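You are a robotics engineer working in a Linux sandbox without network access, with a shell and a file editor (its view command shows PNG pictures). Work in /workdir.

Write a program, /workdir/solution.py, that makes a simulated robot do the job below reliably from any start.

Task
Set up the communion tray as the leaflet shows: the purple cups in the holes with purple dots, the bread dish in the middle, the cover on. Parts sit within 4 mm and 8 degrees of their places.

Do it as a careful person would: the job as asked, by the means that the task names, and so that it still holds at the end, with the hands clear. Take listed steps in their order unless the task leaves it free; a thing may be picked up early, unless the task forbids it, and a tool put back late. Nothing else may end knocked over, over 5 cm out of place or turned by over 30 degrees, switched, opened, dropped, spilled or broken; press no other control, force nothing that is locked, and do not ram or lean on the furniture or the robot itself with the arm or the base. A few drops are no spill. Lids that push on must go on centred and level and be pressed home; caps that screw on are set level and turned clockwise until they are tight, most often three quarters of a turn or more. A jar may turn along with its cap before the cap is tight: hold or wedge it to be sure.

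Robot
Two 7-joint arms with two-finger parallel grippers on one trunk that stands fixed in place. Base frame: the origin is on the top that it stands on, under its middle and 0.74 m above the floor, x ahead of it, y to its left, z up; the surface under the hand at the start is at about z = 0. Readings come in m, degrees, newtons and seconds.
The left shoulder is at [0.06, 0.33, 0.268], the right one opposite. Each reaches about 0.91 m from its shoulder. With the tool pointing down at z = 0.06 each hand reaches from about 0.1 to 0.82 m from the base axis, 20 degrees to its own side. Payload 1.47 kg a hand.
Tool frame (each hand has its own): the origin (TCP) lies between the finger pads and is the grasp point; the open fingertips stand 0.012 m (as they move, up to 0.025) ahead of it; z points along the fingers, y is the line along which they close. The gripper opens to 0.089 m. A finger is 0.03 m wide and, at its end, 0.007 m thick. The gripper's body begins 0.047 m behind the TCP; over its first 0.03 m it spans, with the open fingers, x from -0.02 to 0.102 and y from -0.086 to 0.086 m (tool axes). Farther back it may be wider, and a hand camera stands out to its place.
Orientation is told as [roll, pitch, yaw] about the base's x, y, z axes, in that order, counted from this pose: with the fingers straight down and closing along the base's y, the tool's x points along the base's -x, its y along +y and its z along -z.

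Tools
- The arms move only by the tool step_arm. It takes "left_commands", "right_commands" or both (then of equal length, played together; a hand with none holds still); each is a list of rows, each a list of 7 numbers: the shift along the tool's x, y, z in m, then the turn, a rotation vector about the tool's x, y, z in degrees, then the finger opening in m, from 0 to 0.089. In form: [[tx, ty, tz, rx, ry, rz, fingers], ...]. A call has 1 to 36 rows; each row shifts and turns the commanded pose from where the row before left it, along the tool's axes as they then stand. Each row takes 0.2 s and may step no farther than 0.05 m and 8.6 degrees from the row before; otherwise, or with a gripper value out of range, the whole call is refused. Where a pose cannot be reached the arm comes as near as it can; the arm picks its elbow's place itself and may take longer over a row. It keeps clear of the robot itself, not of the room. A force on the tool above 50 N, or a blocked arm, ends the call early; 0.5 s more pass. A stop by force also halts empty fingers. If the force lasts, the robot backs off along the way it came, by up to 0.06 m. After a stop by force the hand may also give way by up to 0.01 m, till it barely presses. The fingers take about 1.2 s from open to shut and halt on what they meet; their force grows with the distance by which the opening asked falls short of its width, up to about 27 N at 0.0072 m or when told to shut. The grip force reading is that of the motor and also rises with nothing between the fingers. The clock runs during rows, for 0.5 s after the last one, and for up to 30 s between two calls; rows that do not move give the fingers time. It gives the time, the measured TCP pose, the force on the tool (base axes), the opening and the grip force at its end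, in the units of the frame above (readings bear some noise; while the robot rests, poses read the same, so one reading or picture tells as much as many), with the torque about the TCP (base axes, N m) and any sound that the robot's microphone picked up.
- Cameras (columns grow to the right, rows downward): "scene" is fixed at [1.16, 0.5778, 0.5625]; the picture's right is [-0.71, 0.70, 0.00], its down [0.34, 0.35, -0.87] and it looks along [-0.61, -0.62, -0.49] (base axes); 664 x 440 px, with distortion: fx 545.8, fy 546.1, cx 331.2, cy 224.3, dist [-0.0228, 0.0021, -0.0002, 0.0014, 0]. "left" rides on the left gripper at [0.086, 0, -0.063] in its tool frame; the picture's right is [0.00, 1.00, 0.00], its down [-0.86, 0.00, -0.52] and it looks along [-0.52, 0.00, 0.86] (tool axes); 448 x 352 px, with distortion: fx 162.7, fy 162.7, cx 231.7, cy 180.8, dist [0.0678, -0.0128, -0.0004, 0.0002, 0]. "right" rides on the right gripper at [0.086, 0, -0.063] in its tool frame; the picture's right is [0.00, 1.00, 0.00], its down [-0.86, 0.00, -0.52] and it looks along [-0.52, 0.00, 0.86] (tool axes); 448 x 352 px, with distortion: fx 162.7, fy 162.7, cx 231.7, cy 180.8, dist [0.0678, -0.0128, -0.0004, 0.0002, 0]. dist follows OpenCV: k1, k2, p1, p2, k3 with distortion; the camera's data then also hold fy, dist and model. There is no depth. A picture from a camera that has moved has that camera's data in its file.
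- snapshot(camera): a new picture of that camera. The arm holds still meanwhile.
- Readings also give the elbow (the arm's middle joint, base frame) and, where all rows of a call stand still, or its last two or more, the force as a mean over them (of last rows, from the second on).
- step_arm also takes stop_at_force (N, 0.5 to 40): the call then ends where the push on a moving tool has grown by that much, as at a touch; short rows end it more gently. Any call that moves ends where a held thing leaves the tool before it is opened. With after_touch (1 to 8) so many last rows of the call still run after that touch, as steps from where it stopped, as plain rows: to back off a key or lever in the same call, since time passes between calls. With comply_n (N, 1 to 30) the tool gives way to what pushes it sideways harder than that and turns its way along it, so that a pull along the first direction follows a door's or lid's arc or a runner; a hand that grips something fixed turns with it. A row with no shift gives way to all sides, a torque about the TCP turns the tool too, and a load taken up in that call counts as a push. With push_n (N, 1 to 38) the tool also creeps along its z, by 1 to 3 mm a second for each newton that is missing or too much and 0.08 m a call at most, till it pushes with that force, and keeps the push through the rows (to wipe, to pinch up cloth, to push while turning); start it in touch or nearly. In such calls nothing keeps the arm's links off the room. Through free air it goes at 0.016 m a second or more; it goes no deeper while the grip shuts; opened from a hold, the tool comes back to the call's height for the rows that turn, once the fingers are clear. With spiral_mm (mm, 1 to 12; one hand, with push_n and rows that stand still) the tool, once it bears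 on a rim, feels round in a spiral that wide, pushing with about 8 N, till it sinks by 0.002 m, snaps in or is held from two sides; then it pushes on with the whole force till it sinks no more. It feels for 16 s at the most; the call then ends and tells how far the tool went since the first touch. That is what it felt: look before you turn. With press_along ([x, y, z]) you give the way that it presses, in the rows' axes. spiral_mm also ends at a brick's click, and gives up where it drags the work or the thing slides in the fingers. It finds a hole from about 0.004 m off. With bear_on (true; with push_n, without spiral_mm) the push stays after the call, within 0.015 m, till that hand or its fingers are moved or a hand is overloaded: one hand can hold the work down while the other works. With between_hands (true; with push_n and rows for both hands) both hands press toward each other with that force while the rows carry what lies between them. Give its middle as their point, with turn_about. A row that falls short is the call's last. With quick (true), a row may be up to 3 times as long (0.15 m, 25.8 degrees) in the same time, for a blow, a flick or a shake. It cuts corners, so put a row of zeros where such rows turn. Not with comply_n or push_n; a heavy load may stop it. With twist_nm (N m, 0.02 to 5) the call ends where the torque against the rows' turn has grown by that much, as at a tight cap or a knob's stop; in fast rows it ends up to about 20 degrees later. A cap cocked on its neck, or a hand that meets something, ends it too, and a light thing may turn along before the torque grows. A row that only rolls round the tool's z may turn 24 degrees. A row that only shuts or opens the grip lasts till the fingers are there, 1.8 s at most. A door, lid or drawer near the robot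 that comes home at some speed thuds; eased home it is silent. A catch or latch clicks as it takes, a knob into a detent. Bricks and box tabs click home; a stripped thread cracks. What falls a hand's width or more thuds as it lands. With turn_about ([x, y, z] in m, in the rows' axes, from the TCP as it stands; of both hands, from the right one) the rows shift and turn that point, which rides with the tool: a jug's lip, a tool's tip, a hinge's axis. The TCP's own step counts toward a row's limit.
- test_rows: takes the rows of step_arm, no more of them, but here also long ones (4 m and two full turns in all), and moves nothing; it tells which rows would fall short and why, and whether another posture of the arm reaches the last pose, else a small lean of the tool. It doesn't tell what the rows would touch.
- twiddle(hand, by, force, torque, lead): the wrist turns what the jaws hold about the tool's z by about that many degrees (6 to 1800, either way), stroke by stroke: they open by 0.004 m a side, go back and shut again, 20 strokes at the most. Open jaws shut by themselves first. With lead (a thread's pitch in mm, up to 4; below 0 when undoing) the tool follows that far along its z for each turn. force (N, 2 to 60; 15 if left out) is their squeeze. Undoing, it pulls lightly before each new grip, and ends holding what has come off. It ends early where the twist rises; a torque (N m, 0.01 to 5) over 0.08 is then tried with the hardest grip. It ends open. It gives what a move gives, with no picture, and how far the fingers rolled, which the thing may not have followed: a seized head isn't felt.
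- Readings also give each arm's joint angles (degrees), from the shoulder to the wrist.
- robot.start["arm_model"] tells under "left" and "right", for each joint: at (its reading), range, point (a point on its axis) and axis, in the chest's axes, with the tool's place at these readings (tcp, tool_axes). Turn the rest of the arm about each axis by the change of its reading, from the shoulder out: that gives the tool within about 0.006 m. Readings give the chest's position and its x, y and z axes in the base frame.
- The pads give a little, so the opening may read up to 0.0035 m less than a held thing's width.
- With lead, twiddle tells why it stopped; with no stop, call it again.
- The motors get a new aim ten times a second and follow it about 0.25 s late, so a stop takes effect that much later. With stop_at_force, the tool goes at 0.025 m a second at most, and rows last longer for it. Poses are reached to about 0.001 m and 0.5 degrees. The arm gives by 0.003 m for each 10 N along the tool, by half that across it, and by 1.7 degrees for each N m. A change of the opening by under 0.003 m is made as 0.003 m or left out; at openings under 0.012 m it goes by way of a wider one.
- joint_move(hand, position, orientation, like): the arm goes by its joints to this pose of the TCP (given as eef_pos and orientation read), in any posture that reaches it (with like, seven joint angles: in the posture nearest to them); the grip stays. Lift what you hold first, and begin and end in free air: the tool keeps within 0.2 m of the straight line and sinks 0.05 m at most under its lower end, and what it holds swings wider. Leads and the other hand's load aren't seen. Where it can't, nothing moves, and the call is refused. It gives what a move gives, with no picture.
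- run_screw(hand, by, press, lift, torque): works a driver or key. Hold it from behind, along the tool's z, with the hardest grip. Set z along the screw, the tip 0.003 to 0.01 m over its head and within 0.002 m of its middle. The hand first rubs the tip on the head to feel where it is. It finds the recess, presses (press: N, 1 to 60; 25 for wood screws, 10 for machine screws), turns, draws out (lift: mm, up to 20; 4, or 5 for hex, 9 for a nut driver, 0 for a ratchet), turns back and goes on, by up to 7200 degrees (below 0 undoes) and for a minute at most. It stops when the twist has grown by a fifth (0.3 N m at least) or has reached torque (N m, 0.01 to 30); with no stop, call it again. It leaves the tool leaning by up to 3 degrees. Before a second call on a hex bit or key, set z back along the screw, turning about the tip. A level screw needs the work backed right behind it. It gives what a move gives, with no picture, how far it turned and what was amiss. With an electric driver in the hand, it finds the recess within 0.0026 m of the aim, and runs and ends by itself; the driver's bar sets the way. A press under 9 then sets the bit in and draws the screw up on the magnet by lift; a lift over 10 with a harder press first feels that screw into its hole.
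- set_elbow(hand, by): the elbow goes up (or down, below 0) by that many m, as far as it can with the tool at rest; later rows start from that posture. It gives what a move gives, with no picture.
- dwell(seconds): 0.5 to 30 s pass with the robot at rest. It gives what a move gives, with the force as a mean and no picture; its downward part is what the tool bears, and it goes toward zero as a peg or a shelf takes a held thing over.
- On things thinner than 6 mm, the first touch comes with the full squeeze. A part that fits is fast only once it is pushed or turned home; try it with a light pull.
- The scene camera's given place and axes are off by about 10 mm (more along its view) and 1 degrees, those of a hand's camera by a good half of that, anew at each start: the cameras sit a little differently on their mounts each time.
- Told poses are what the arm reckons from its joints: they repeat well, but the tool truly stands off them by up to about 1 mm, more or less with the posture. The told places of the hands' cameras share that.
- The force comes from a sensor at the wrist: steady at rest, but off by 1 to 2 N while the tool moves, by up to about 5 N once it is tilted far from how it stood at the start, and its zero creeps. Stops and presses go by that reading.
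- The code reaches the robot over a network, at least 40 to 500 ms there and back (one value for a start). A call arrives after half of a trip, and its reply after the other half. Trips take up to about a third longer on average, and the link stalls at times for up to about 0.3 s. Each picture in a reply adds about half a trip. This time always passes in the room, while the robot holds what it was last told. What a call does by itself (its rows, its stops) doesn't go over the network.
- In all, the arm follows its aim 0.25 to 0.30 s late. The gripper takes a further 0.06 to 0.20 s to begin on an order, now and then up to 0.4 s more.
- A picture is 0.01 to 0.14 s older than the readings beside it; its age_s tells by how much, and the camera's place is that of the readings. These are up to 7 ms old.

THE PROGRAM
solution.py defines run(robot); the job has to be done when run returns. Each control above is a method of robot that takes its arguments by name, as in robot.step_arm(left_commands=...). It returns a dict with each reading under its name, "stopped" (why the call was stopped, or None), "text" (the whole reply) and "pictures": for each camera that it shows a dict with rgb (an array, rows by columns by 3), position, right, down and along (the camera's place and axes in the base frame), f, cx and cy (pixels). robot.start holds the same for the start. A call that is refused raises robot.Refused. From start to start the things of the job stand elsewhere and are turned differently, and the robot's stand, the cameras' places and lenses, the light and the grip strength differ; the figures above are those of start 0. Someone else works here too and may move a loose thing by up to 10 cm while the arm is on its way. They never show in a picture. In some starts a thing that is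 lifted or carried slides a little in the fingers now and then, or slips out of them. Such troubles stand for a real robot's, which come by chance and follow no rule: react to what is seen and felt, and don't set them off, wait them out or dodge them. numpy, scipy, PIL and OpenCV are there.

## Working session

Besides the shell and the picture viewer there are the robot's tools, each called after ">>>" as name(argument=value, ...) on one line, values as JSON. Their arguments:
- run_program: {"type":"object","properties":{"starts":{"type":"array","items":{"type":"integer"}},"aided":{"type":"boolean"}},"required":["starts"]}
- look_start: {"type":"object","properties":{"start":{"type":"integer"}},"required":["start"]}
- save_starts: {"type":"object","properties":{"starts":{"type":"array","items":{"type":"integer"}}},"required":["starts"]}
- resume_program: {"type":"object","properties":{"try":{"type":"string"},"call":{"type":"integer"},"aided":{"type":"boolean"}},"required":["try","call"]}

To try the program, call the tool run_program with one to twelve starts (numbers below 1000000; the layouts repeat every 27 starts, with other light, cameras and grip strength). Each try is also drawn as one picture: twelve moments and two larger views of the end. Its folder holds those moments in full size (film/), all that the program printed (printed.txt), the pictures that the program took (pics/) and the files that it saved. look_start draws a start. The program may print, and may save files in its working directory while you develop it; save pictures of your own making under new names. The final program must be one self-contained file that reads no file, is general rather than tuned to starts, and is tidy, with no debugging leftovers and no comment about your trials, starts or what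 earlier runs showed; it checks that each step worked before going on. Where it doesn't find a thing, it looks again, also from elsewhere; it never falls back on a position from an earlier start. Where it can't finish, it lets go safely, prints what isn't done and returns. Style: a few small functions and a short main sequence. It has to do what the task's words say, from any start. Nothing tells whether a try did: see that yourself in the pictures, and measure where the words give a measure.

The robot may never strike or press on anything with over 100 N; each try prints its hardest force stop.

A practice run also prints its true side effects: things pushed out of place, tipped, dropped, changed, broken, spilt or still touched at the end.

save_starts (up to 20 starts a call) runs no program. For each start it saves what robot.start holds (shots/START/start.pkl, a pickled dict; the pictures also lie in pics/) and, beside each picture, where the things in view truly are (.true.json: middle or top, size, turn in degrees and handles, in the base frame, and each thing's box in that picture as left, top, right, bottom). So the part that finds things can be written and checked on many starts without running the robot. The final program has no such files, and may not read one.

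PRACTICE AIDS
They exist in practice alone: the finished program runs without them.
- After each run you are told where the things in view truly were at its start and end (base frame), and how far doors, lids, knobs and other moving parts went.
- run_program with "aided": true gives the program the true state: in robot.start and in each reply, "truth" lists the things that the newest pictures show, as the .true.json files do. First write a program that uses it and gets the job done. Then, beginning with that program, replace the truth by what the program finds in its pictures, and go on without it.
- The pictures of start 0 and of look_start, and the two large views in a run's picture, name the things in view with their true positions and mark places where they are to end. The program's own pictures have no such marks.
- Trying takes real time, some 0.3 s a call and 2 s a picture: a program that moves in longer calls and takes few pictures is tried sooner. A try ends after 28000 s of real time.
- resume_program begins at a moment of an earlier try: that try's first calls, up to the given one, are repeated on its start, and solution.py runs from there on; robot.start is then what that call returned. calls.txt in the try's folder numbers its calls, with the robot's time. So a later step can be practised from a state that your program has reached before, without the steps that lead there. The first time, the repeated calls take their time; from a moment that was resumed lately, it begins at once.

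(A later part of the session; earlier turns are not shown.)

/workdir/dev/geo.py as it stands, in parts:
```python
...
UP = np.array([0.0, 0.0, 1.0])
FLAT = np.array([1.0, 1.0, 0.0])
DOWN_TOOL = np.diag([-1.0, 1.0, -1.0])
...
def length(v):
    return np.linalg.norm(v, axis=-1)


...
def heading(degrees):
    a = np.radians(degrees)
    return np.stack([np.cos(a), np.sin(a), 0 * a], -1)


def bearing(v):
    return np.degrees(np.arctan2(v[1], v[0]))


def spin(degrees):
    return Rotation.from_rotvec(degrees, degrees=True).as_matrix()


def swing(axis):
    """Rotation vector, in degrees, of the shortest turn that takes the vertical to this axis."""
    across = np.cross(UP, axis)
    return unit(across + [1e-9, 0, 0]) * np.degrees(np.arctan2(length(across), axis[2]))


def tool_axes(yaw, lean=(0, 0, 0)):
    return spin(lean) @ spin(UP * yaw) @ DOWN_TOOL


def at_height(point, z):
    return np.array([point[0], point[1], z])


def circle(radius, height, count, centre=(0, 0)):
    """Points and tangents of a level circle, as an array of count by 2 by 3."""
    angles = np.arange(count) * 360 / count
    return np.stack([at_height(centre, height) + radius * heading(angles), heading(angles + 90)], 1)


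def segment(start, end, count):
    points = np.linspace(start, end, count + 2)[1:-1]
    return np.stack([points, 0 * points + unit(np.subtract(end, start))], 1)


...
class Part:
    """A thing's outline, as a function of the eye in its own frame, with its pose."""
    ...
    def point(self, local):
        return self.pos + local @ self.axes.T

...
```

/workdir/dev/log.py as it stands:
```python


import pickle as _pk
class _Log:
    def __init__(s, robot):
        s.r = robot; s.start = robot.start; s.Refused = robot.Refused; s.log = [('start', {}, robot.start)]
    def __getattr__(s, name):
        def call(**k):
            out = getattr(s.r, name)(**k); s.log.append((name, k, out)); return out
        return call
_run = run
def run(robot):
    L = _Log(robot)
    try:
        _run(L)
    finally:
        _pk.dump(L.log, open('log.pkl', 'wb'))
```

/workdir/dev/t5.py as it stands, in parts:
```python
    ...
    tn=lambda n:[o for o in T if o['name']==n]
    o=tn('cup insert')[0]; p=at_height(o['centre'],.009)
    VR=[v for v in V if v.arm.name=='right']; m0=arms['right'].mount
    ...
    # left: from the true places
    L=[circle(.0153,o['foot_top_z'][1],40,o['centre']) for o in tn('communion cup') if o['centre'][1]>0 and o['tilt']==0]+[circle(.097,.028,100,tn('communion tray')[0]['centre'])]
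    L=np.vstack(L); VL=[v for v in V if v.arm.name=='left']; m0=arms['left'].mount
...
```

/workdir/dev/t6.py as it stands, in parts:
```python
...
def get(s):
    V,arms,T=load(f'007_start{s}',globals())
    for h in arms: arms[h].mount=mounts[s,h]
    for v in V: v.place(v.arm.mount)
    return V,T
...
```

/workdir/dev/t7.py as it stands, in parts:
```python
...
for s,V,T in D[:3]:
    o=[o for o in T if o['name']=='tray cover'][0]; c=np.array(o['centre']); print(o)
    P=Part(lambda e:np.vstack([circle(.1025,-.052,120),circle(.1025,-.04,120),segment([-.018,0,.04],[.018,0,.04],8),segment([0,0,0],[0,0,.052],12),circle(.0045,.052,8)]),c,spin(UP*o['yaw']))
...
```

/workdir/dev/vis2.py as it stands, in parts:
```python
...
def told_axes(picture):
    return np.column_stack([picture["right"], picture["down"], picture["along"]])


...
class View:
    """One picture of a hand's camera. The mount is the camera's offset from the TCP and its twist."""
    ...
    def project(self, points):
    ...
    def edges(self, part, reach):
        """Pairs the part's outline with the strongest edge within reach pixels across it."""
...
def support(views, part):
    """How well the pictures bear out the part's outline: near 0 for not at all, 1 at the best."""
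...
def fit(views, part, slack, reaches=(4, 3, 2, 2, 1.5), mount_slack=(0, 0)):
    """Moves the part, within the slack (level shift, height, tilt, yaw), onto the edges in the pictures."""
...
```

View /workdir/v/a.png

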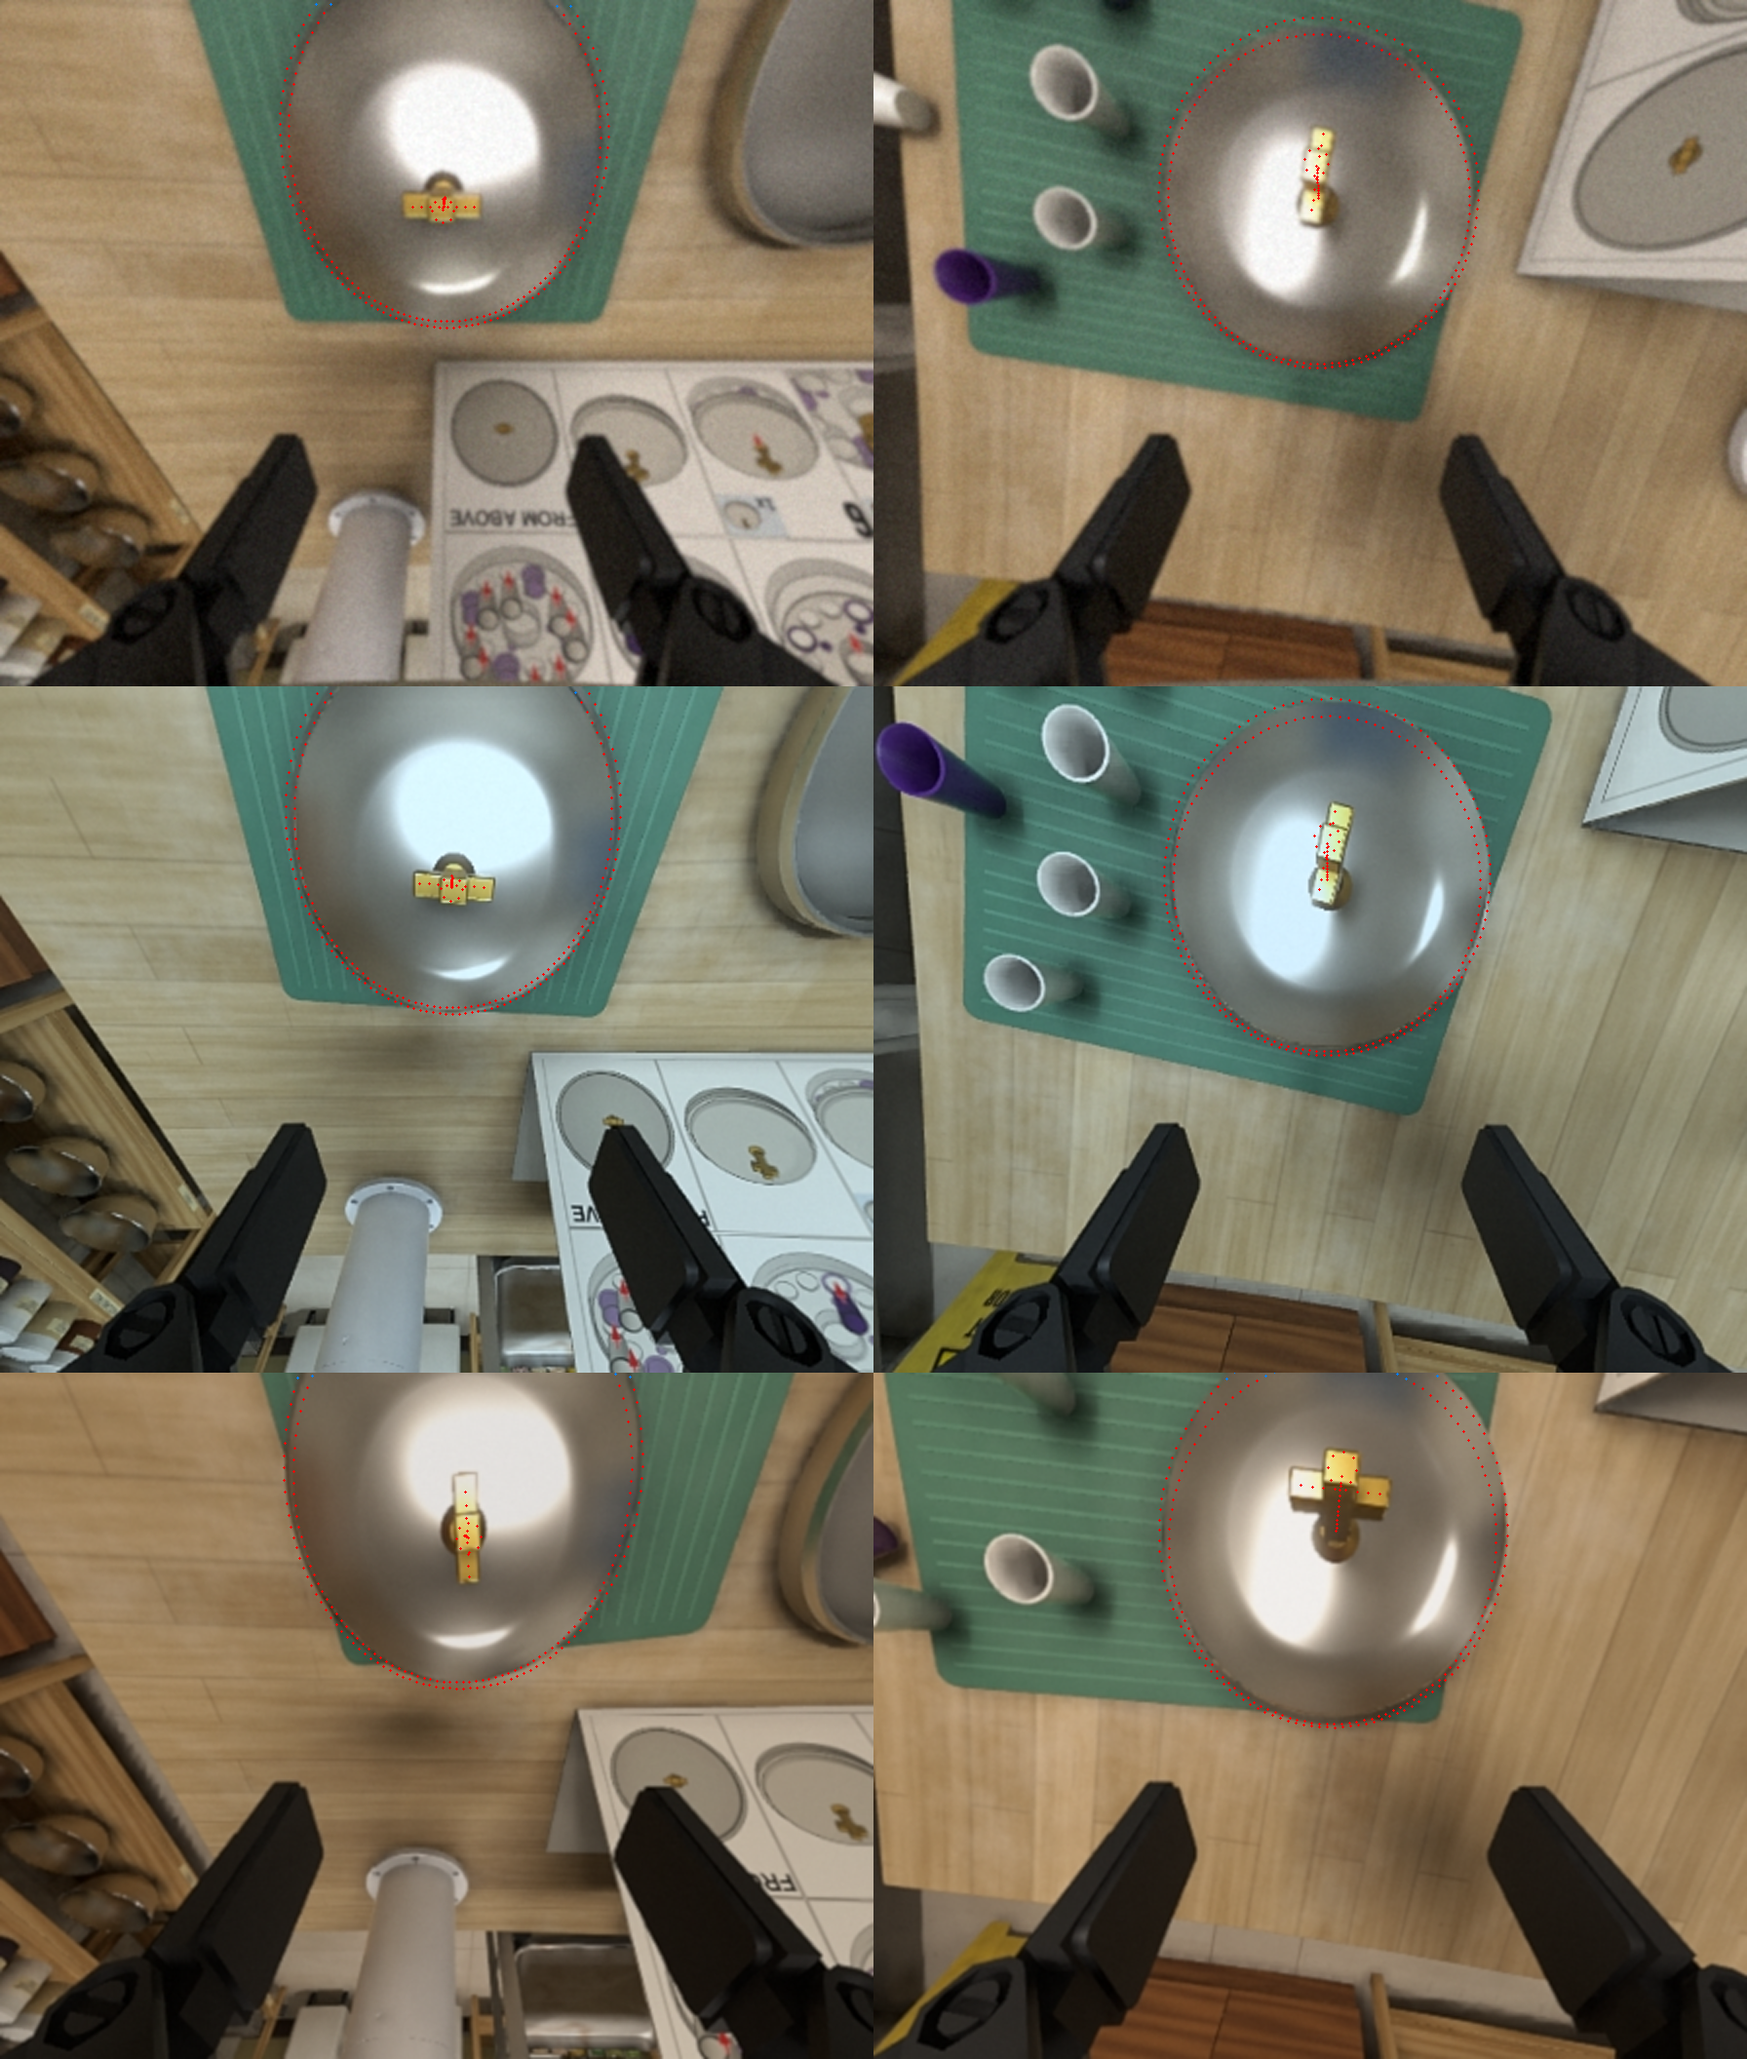

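```bash
cd /workdir/dev && cat > t8.py <<'E'
from t6 import *
D=[(s,*get(s)) for s in (0,4,13,19)]
def rect(x0,x1,y,z,n):
    return np.vstack([segment([x0,y,z],[x1,y,z],n),segment([x0,-y,z],[x1,-y,z],n),segment([x0,y,z],[x0,-y,z],4),segment([x1,y,z],[x1,-y,z],4)])
def score(name,L,sel,slack=(.002,0,0,0)):
    r=[]
    for s,V,T in D:
        o=[o for o in T if o['name']==name][0]; c=at_height(o['centre'],o['foot_top_z'][0]); vs=[V[i] for i in sel if not(s==13 and i in(13,14))]
        P=fit(vs,Part(lambda e:L,c,spin(UP*o['yaw'])),slack,(1.5,1.5))
        e=np.concatenate([(lambda pts,uv,n,w:np.exp(-(((v.project(P.point(pts))-uv)*n).sum(1)/.5)**2)[w>.3])(*v.edges(P,1.5)) for v in vs])
        r.append(e.mean()*support(vs,P))
    return np.mean(r)
print('cover')
for z in (0,.002,.004,.006,.008,.01,.012): print(z,np.array([score('tray cover',circle(r,z,100),[15,16,19,20,21,22,23]) for r in (.099,.1,.101,.102,.1025,.103,.104)]).round(2))
print('cross top')
for z in (.1,.102,.104,.106): print(z,np.array([score('tray cover',rect(-w,w,w,z,4),[21,22,23],(.002,0,0,2)) for w in (.004,.0045,.005,.0055,.006)]).round(2))
print('arms')
for z in (.086,.088,.09,.092,.094,.096): print(z,np.array([score('tray cover',np.vstack([rect(.006,l,.0048,z,6),rect(-l,-.006,.0048,z,6)]),[21,22,23],(.002,0,0,2)) for l in (.016,.017,.018,.019,.02,.021)]).round(2))
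print('tray')
for z in (0,.003,.018,.026,.028): print(z,np.array([score('communion tray',circle(r,z,100),[13,14,24,4]) for r in np.arange(.083,.0991,.001)]).round(2))
print('collar')
def sc2(L):
    r=[]
    for s,V,T in D:
        o=[o for o in T if o['name']=='cup insert'][0]; c=at_height(o['centre'],o['foot_top_z'][0]); vs=V[6:10]
        P=fit(vs,Part(lambda e:L,c,spin(UP*o['yaw'])),(.001,0,0,0),(1.5,1.5)); r.append(support(vs,P))
    return np.mean(r)
for z in (.003,.015,.017,.019): print(z,np.array([sc2(circle(r,z,60)) for r in np.arange(.022,.0301,.001)]).round(2))
E
python3 t8.py
```

```text
cover
0 [0.11 0.13 0.16 0.16 0.17 0.19 0.21]
0.002 [0.13 0.14 0.18 0.18 0.2  0.22 0.27]
0.004 [0.14 0.17 0.19 0.24 0.24 0.26 0.28]
0.006 [0.16 0.19 0.21 0.27 0.3  0.29 0.28]
0.008 [0.16 0.19 0.25 0.35 0.34 0.29 0.24]
0.01 [0.18 0.25 0.3  0.36 0.32 0.25 0.2 ]
0.012 [0.22 0.25 0.3  0.3  0.24 0.23 0.15]
cross top
0.1 [0.28 0.25 0.26 0.24 0.2 ]
0.102 [0.29 0.28 0.26 0.23 0.14]
0.104 [0.29 0.24 0.23 0.21 0.14]
0.106 [0.26 0.27 0.2  0.22 0.14]
arms
0.086 [0.18 0.19 0.22 0.18 0.17 0.13]
0.088 [0.24 0.26 0.28 0.24 0.21 0.19]
0.09 [0.25 0.28 0.28 0.25 0.22 0.18]
0.092 [0.23 0.25 0.24 0.22 0.21 0.17]
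0.094 [0.24 0.25 0.24 0.22 0.21 0.17]
0.096 [0.22 0.25 0.24 0.2  0.19 0.17]
tray
0 [0.15 0.17 0.18 0.21 0.3  0.32 0.39 0.35 0.31 0.25 0.22 0.24 0.35 0.33 0.29 0.26 0.2 ]
0.003 [0.19 0.19 0.28 0.3  0.34 0.39 0.34 0.29 0.23 0.23 0.28 0.36 0.32 0.3  0.24 0.2  0.24]
0.018 [0.26 0.21 0.24 0.24 0.31 0.38 0.27 0.27 0.24 0.23 0.29 0.33 0.29 0.29 0.26 0.31 0.32]
0.026 [0.28 0.3  0.24 0.22 0.2  0.21 0.26 0.23 0.23 0.28 0.26 0.35 0.38 0.31 0.38 0.35 0.24]
0.028 [0.31 0.25 0.2  0.2  0.21 0.24 0.23 0.24 0.24 0.3  0.36 0.35 0.32 0.38 0.37 0.33 0.22]
collar
0.003 [0.56 0.56 0.49 0.52 0.51 0.55 0.55 0.4  0.29]
0.015 [0.52 0.56 0.69 0.7  0.58 0.53 0.33 0.28 0.2 ]
0.017 [0.55 0.64 0.7  0.7  0.59 0.5  0.31 0.26 0.16]
0.019 [0.58 0.67 0.69 0.68 0.6  0.45 0.24 0.2  0.11]
```

```bash
cd /workdir/dev && cat > arm.py <<'E'


# ---------------------------------------------------------------- arms

class Arm:
    def __init__(self, robot, readings, name):
        self.robot, self.readings, self.name = robot, readings, name
        self.side, self.opening = 1 if name == "left" else -1, 0.089
        picture = readings["pictures"][name]
        self.mount = np.r_[(picture["position"] - self.pos) @ told_axes(picture), 0, 0, 0]

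    @property
    def pos(self):
        return np.array(self.readings[self.name + "_eef_pos"])

    @property
    def axes(self):
        angles = self.readings[self.name + "_orientation"]
        return Rotation.from_euler("xyz", angles, degrees=True).as_matrix() @ DOWN_TOOL

    @property
    def gap(self):
        return self.readings[self.name + "_finger_gap"]

    def yaw_and_lean(self, axes):
        lean = swing(-axes[:, 2])
        yaw = bearing(-spin(-lean) @ axes[:, 0])
        return self.side * ((self.side * yaw + 30) % 360 - 30), lean

    def rows(self, pos, axes, stride):
        (yaw0, lean0), (yaw1, lean1) = self.yaw_and_lean(self.axes), self.yaw_and_lean(axes)
        turn = abs(yaw1 - yaw0) + length(lean1 - lean0)
        count = int(max(length(pos - self.pos) / stride, turn / 8)) + 1
        way = [tool_axes(yaw0 + share * (yaw1 - yaw0), lean0 + share * (lean1 - lean0))
               for share in np.linspace(0, 1, count + 1)]
        return [[*((pos - self.pos) @ before / count).tolist(),
                 *Rotation.from_matrix(before.T @ after).as_rotvec(degrees=True).tolist(), self.opening]
                for before, after in zip(way, way[1:])]

    def step(self, rows, **options):
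        for first in range(0, len(rows), 36):
            self.readings.update(self.robot.step_arm(**{self.name + "_commands": rows[first:first + 36]}, **options))
            if self.readings["stopped"]:
                return False
        return True

    def move(self, pos, axes=None, stride=0.04):
        axes = self.axes if axes is None else axes
        ok=self.step(self.rows(pos, axes, stride))
        self.note('move',pos)
        return ok

    def note(self,what,pos):
        r=self.readings
        print(self.name[0],r['clock'],what,np.round(pos,3),'err',((self.pos-pos)*1000).round(1),r[self.name+'_joint angles'],r[self.name+'_ft_force'],self.gap,r['stopped'] or '',file=LOG,flush=True)

    def feel(self, pos, force=3):
        ok=self.step(self.rows(pos, self.axes, 0.004), stop_at_force=force)
        self.note('feel',pos)
        return not ok

    def grip(self, opening):
        self.opening = float(opening)
        self.step([[0, 0, 0, 0, 0, 0, self.opening]] * 3)
        self.note('grip',self.pos)

    def snap(self):
        return View(self, self.robot.snapshot(camera=self.name)["pictures"][self.name])

    def park(self):
        self.move(at_height(self.pos, max(self.pos[2], 0.24)))
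        self.move(np.array([0.45, self.side * 0.46, 0.27]), tool_axes(self.side * 180))
LOG=open('log.txt','w')
E
cat > exp2.py <<'E'

def run(robot):
    st=dict(robot.start); L,R=Arm(robot,st,'left'),Arm(robot,st,'right')
    def truth(name,near=None):
        T=[o for o in robot.snapshot(camera='scene')['truth'] if o['name']==name]
        if near is not None: T.sort(key=lambda o:length((o['centre']-near)*FLAT))
        print('   truth',T[:1],file=LOG,flush=True)
        return T[0] if T else None
    T={}
    for o in st['truth']: T.setdefault(o['name'],[]).append(o)
    for a in (L,R):
        a.park()
        j=st[a.name+'_joint angles']
        st.update(robot.joint_move(hand=a.name,position=a.pos.tolist(),orientation=st[a.name+'_orientation'],like=[-18,-15,0,125,0,70,-15])); a.note('jm',a.pos)
    tray=np.array(T['communion tray'][0]['centre'])
    o=T['cup insert'][0]; p=np.array(o['centre']); y0=-135-(-135-o['yaw'])%90
    R.opening=.07; R.move(at_height(p,.15),tool_axes(y0)); R.move(at_height(p,.045)); R.move(at_height(p,.032)); R.grip(0)
    R.move(at_height(p,.11)); R.move(at_height(tray,.11),tool_axes(-180)); R.snap(); R.move(at_height(tray,.07)); R.move(at_height(tray,.06)); R.feel(at_height(tray,.038),4); R.grip(.07); R.move(at_height(tray,.15)); R.snap()
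    truth('cup insert')
    # lying cups
    B={.223:-3,-.217:3,-.402:-13,.328:24}
    for o,theta in zip([o for o in T['communion cup'] if o['tilt']>30],(62,66,58)):
        c=np.array(o['centre']); b=B[c[1]]; a=L if c[1]>0 else R
        (R if a is L else L).park()
        rim=c+.019*heading(b); g=at_height(rim-.002*heading(b),.026); yaw=a.side*180+b
        a.opening=.05; a.move(at_height(a.pos,.16)); a.move(at_height(g,.16),tool_axes(yaw)); a.move(at_height(g,.08)); a.snap(); a.move(at_height(g,.04)); a.feel(g); a.snap(); a.grip(.026); a.move(at_height(g,.09)); a.snap()
        spot=np.array([.58,.50,0]) if a is L else np.array([.47,-.30 if c[1]>-.3 else -.40,.006])
        hd=-15 if a is L else 0
        a.move(at_height(spot,.12),tool_axes(a.side*180+hd))
        ax=tool_axes(a.side*180+hd,-theta*heading(hd+90))
        a.move(at_height(spot,.10),ax); a.snap(); a.move(spot+.056*UP); truth('communion cup',spot); a.feel(spot+.034*UP); a.snap(); truth('communion cup',spot)
        a.grip(.06); a.snap(); a.move(a.pos-.05*ax[:,2]+.02*UP); a.move(at_height(a.pos,.16),tool_axes(a.side*180)); truth('communion cup',spot); a.snap()
    L.park()
    o=truth('bread dish') or T['bread dish'][0]; p=np.array(o['centre'])
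    R.opening=.075; R.move(at_height(R.pos,.16)); R.move(at_height(p,.15),tool_axes(-120)); R.snap(); R.move(at_height(p,.07)); R.feel(at_height(p,p[2]+.022)); R.snap(); R.grip(0.045); R.snap()
    R.move(at_height(p,.11)); R.snap(); truth('bread dish'); R.move(at_height(tray,.11),tool_axes(-180)); R.snap(); R.move(at_height(tray,.09));R.move(at_height(tray,.08)); R.snap(); R.feel(at_height(tray,.05),4); truth('bread dish'); R.grip(.068); R.move(at_height(tray,.15)); R.snap()
    truth('bread dish'); R.park()
    o=T['tray cover'][0]; p=np.array(o['centre']); y0=135+(o['yaw']-135)%180
    if y0>270: y0-=180
    L.opening=.04; L.move(at_height(p,.2),tool_axes(y0)); L.snap(); L.move(at_height(p,.13)); L.snap(); L.feel(at_height(p,.1)); L.snap(); L.grip(0); L.snap()
    L.move(at_height(p,.16)); L.snap(); truth('tray cover'); L.move(at_height(tray,.16),tool_axes(90)); L.snap(); truth('tray cover'); L.move(at_height(tray,.14)); L.move(at_height(tray,.13)); L.snap(); L.feel(at_height(tray,.1),5); truth('tray cover'); L.snap(); L.grip(.04); L.move(at_height(tray,.2)); L.snap()
    truth('tray cover'); L.park()
E
cat geo.py vis2.py arm.py exp2.py log.py > ../solution.py
```

```text
(no output)
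```

>>> run_program(starts=[0,13], aided=true)

```text
start 0: the program ran to its end; ended at 114 s after 99 calls; force stops 0; side effects: none; picture: runs/008_start0/film.png
truly, at the start (base frame, m): communion tray middle [0.52, -0.025, 0.014], turned 172.0 degrees; cup insert middle [0.442, -0.394, 0.015], turned -49.0 degrees; communion cup middle [0.668, -0.259, 0.025], turned 90.0 degrees; communion cup middle [0.668, -0.192, 0.025], turned 90.0 degrees; communion cup middle [0.677, -0.345, 0.025], turned 89.0 degrees; communion cup middle [0.604, -0.325, 0.025], turned 90.0 degrees; communion cup middle [0.604, -0.192, 0.025], turned 90.0 degrees; communion cup middle [0.604, -0.259, 0.025], turned 90.0 degrees; communion cup middle [0.654, 0.314, 0.025], turned -92.0 degrees; communion cup middle [0.665, 0.138, 0.025], turned 90.0 degrees; communion cup middle [0.731, 0.223, 0.012], turned 84.0 degrees; communion cup middle [0.601, 0.138, 0.025], turned 90.0 degrees; communion cup middle [0.601, 0.205, 0.025], turned 90.0 degrees; communion cup middle [0.601, 0.271, 0.025], turned 90.0 degrees; bread dish middle [0.669, -0.439, 0.02], turned -75.0 degrees; tray cover middle [0.462, 0.238, 0.058], turned 90.0 degrees
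truly, at the end (base frame, m): communion tray middle [0.52, -0.025, 0.014], turned 172.0 degrees; communion cup middle [0.668, -0.259, 0.025], turned 90.0 degrees; communion cup middle [0.668, -0.192, 0.025], turned 90.0 degrees; communion cup middle [0.677, -0.345, 0.025], turned 89.0 degrees; communion cup middle [0.604, -0.325, 0.025], turned 90.0 degrees; communion cup middle [0.604, -0.192, 0.025], turned 90.0 degrees; communion cup middle [0.604, -0.259, 0.025], turned 90.0 degrees; communion cup middle [0.654, 0.314, 0.025], turned -92.0 degrees; communion cup middle [0.665, 0.138, 0.025], turned 90.0 degrees; communion cup middle [0.577, 0.504, 0.019], turned 50.0 degrees; communion cup middle [0.601, 0.138, 0.025], turned 90.0 degrees; communion cup middle [0.601, 0.205, 0.025], turned 90.0 degrees; communion cup middle [0.601, 0.271, 0.025], turned 90.0 degrees; tray cover middle [0.52, -0.026, 0.073], turned -90.0 degrees; drain board middle [0.528, -0.292, 0.003], turned 90.0 degrees; drain board middle [0.525, 0.238, 0.003], turned 90.0 degrees

start 13: the program ran to its end; ended at 164 s after 152 calls; force stops 0; side effects: none; picture: runs/008_start13/film.png
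truly, at the start (base frame, m): communion tray middle [0.467, -0.009, 0.014], turned 90.0 degrees; cup insert middle [0.434, -0.327, 0.015], turned 80.0 degrees; communion cup middle [0.733, -0.217, 0.012], turned -79.0 degrees; communion cup middle [0.659, -0.336, 0.025], turned -28.0 degrees; communion cup middle [0.729, -0.402, 0.012], turned 64.0 degrees; communion cup middle [0.601, -0.331, 0.025], turned 90.0 degrees; communion cup middle [0.601, -0.198, 0.025], turned 90.0 degrees; communion cup middle [0.601, -0.265, 0.025], turned 90.0 degrees; communion cup middle [0.721, 0.328, 0.013], turned 100.0 degrees; communion cup middle [0.681, 0.36, 0.025], turned 176.0 degrees; communion cup middle [0.675, 0.2, 0.025], turned -68.0 degrees; communion cup middle [0.614, 0.164, 0.025], turned 96.0 degrees; communion cup middle [0.608, 0.23, 0.025], turned 96.0 degrees; communion cup middle [0.598, 0.328, 0.025], turned -48.0 degrees; bread dish middle [0.671, -0.463, 0.016], turned -6.0 degrees; tray cover middle [0.441, 0.284, 0.058], turned 5.0 degrees
truly, at the end (base frame, m): communion tray middle [0.467, -0.009, 0.014], turned 90.0 degrees; communion cup middle [0.466, -0.299, 0.025], turned -22.0 degrees; communion cup middle [0.659, -0.336, 0.025], turned -28.0 degrees; communion cup middle [0.468, -0.4, 0.025], turned 22.0 degrees; communion cup middle [0.601, -0.331, 0.025], turned 90.0 degrees; communion cup middle [0.601, -0.198, 0.025], turned 90.0 degrees; communion cup middle [0.601, -0.265, 0.025], turned 90.0 degrees; communion cup middle [0.575, 0.502, 0.019], turned 9.0 degrees; communion cup middle [0.681, 0.36, 0.025], turned 176.0 degrees; communion cup middle [0.675, 0.2, 0.025], turned -68.0 degrees; communion cup middle [0.614, 0.164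, 0.025], turned 96.0 degrees; communion cup middle [0.608, 0.23, 0.025], turned 96.0 degrees; communion cup middle [0.598, 0.328, 0.025], turned -48.0 degrees; bread dish middle [0.671, -0.463, 0.016], turned -6.0 degrees; tray cover middle [0.466, -0.01, 0.073], turned -90.0 degrees; drain board middle [0.525, -0.298, 0.003], turned 90.0 degrees
```

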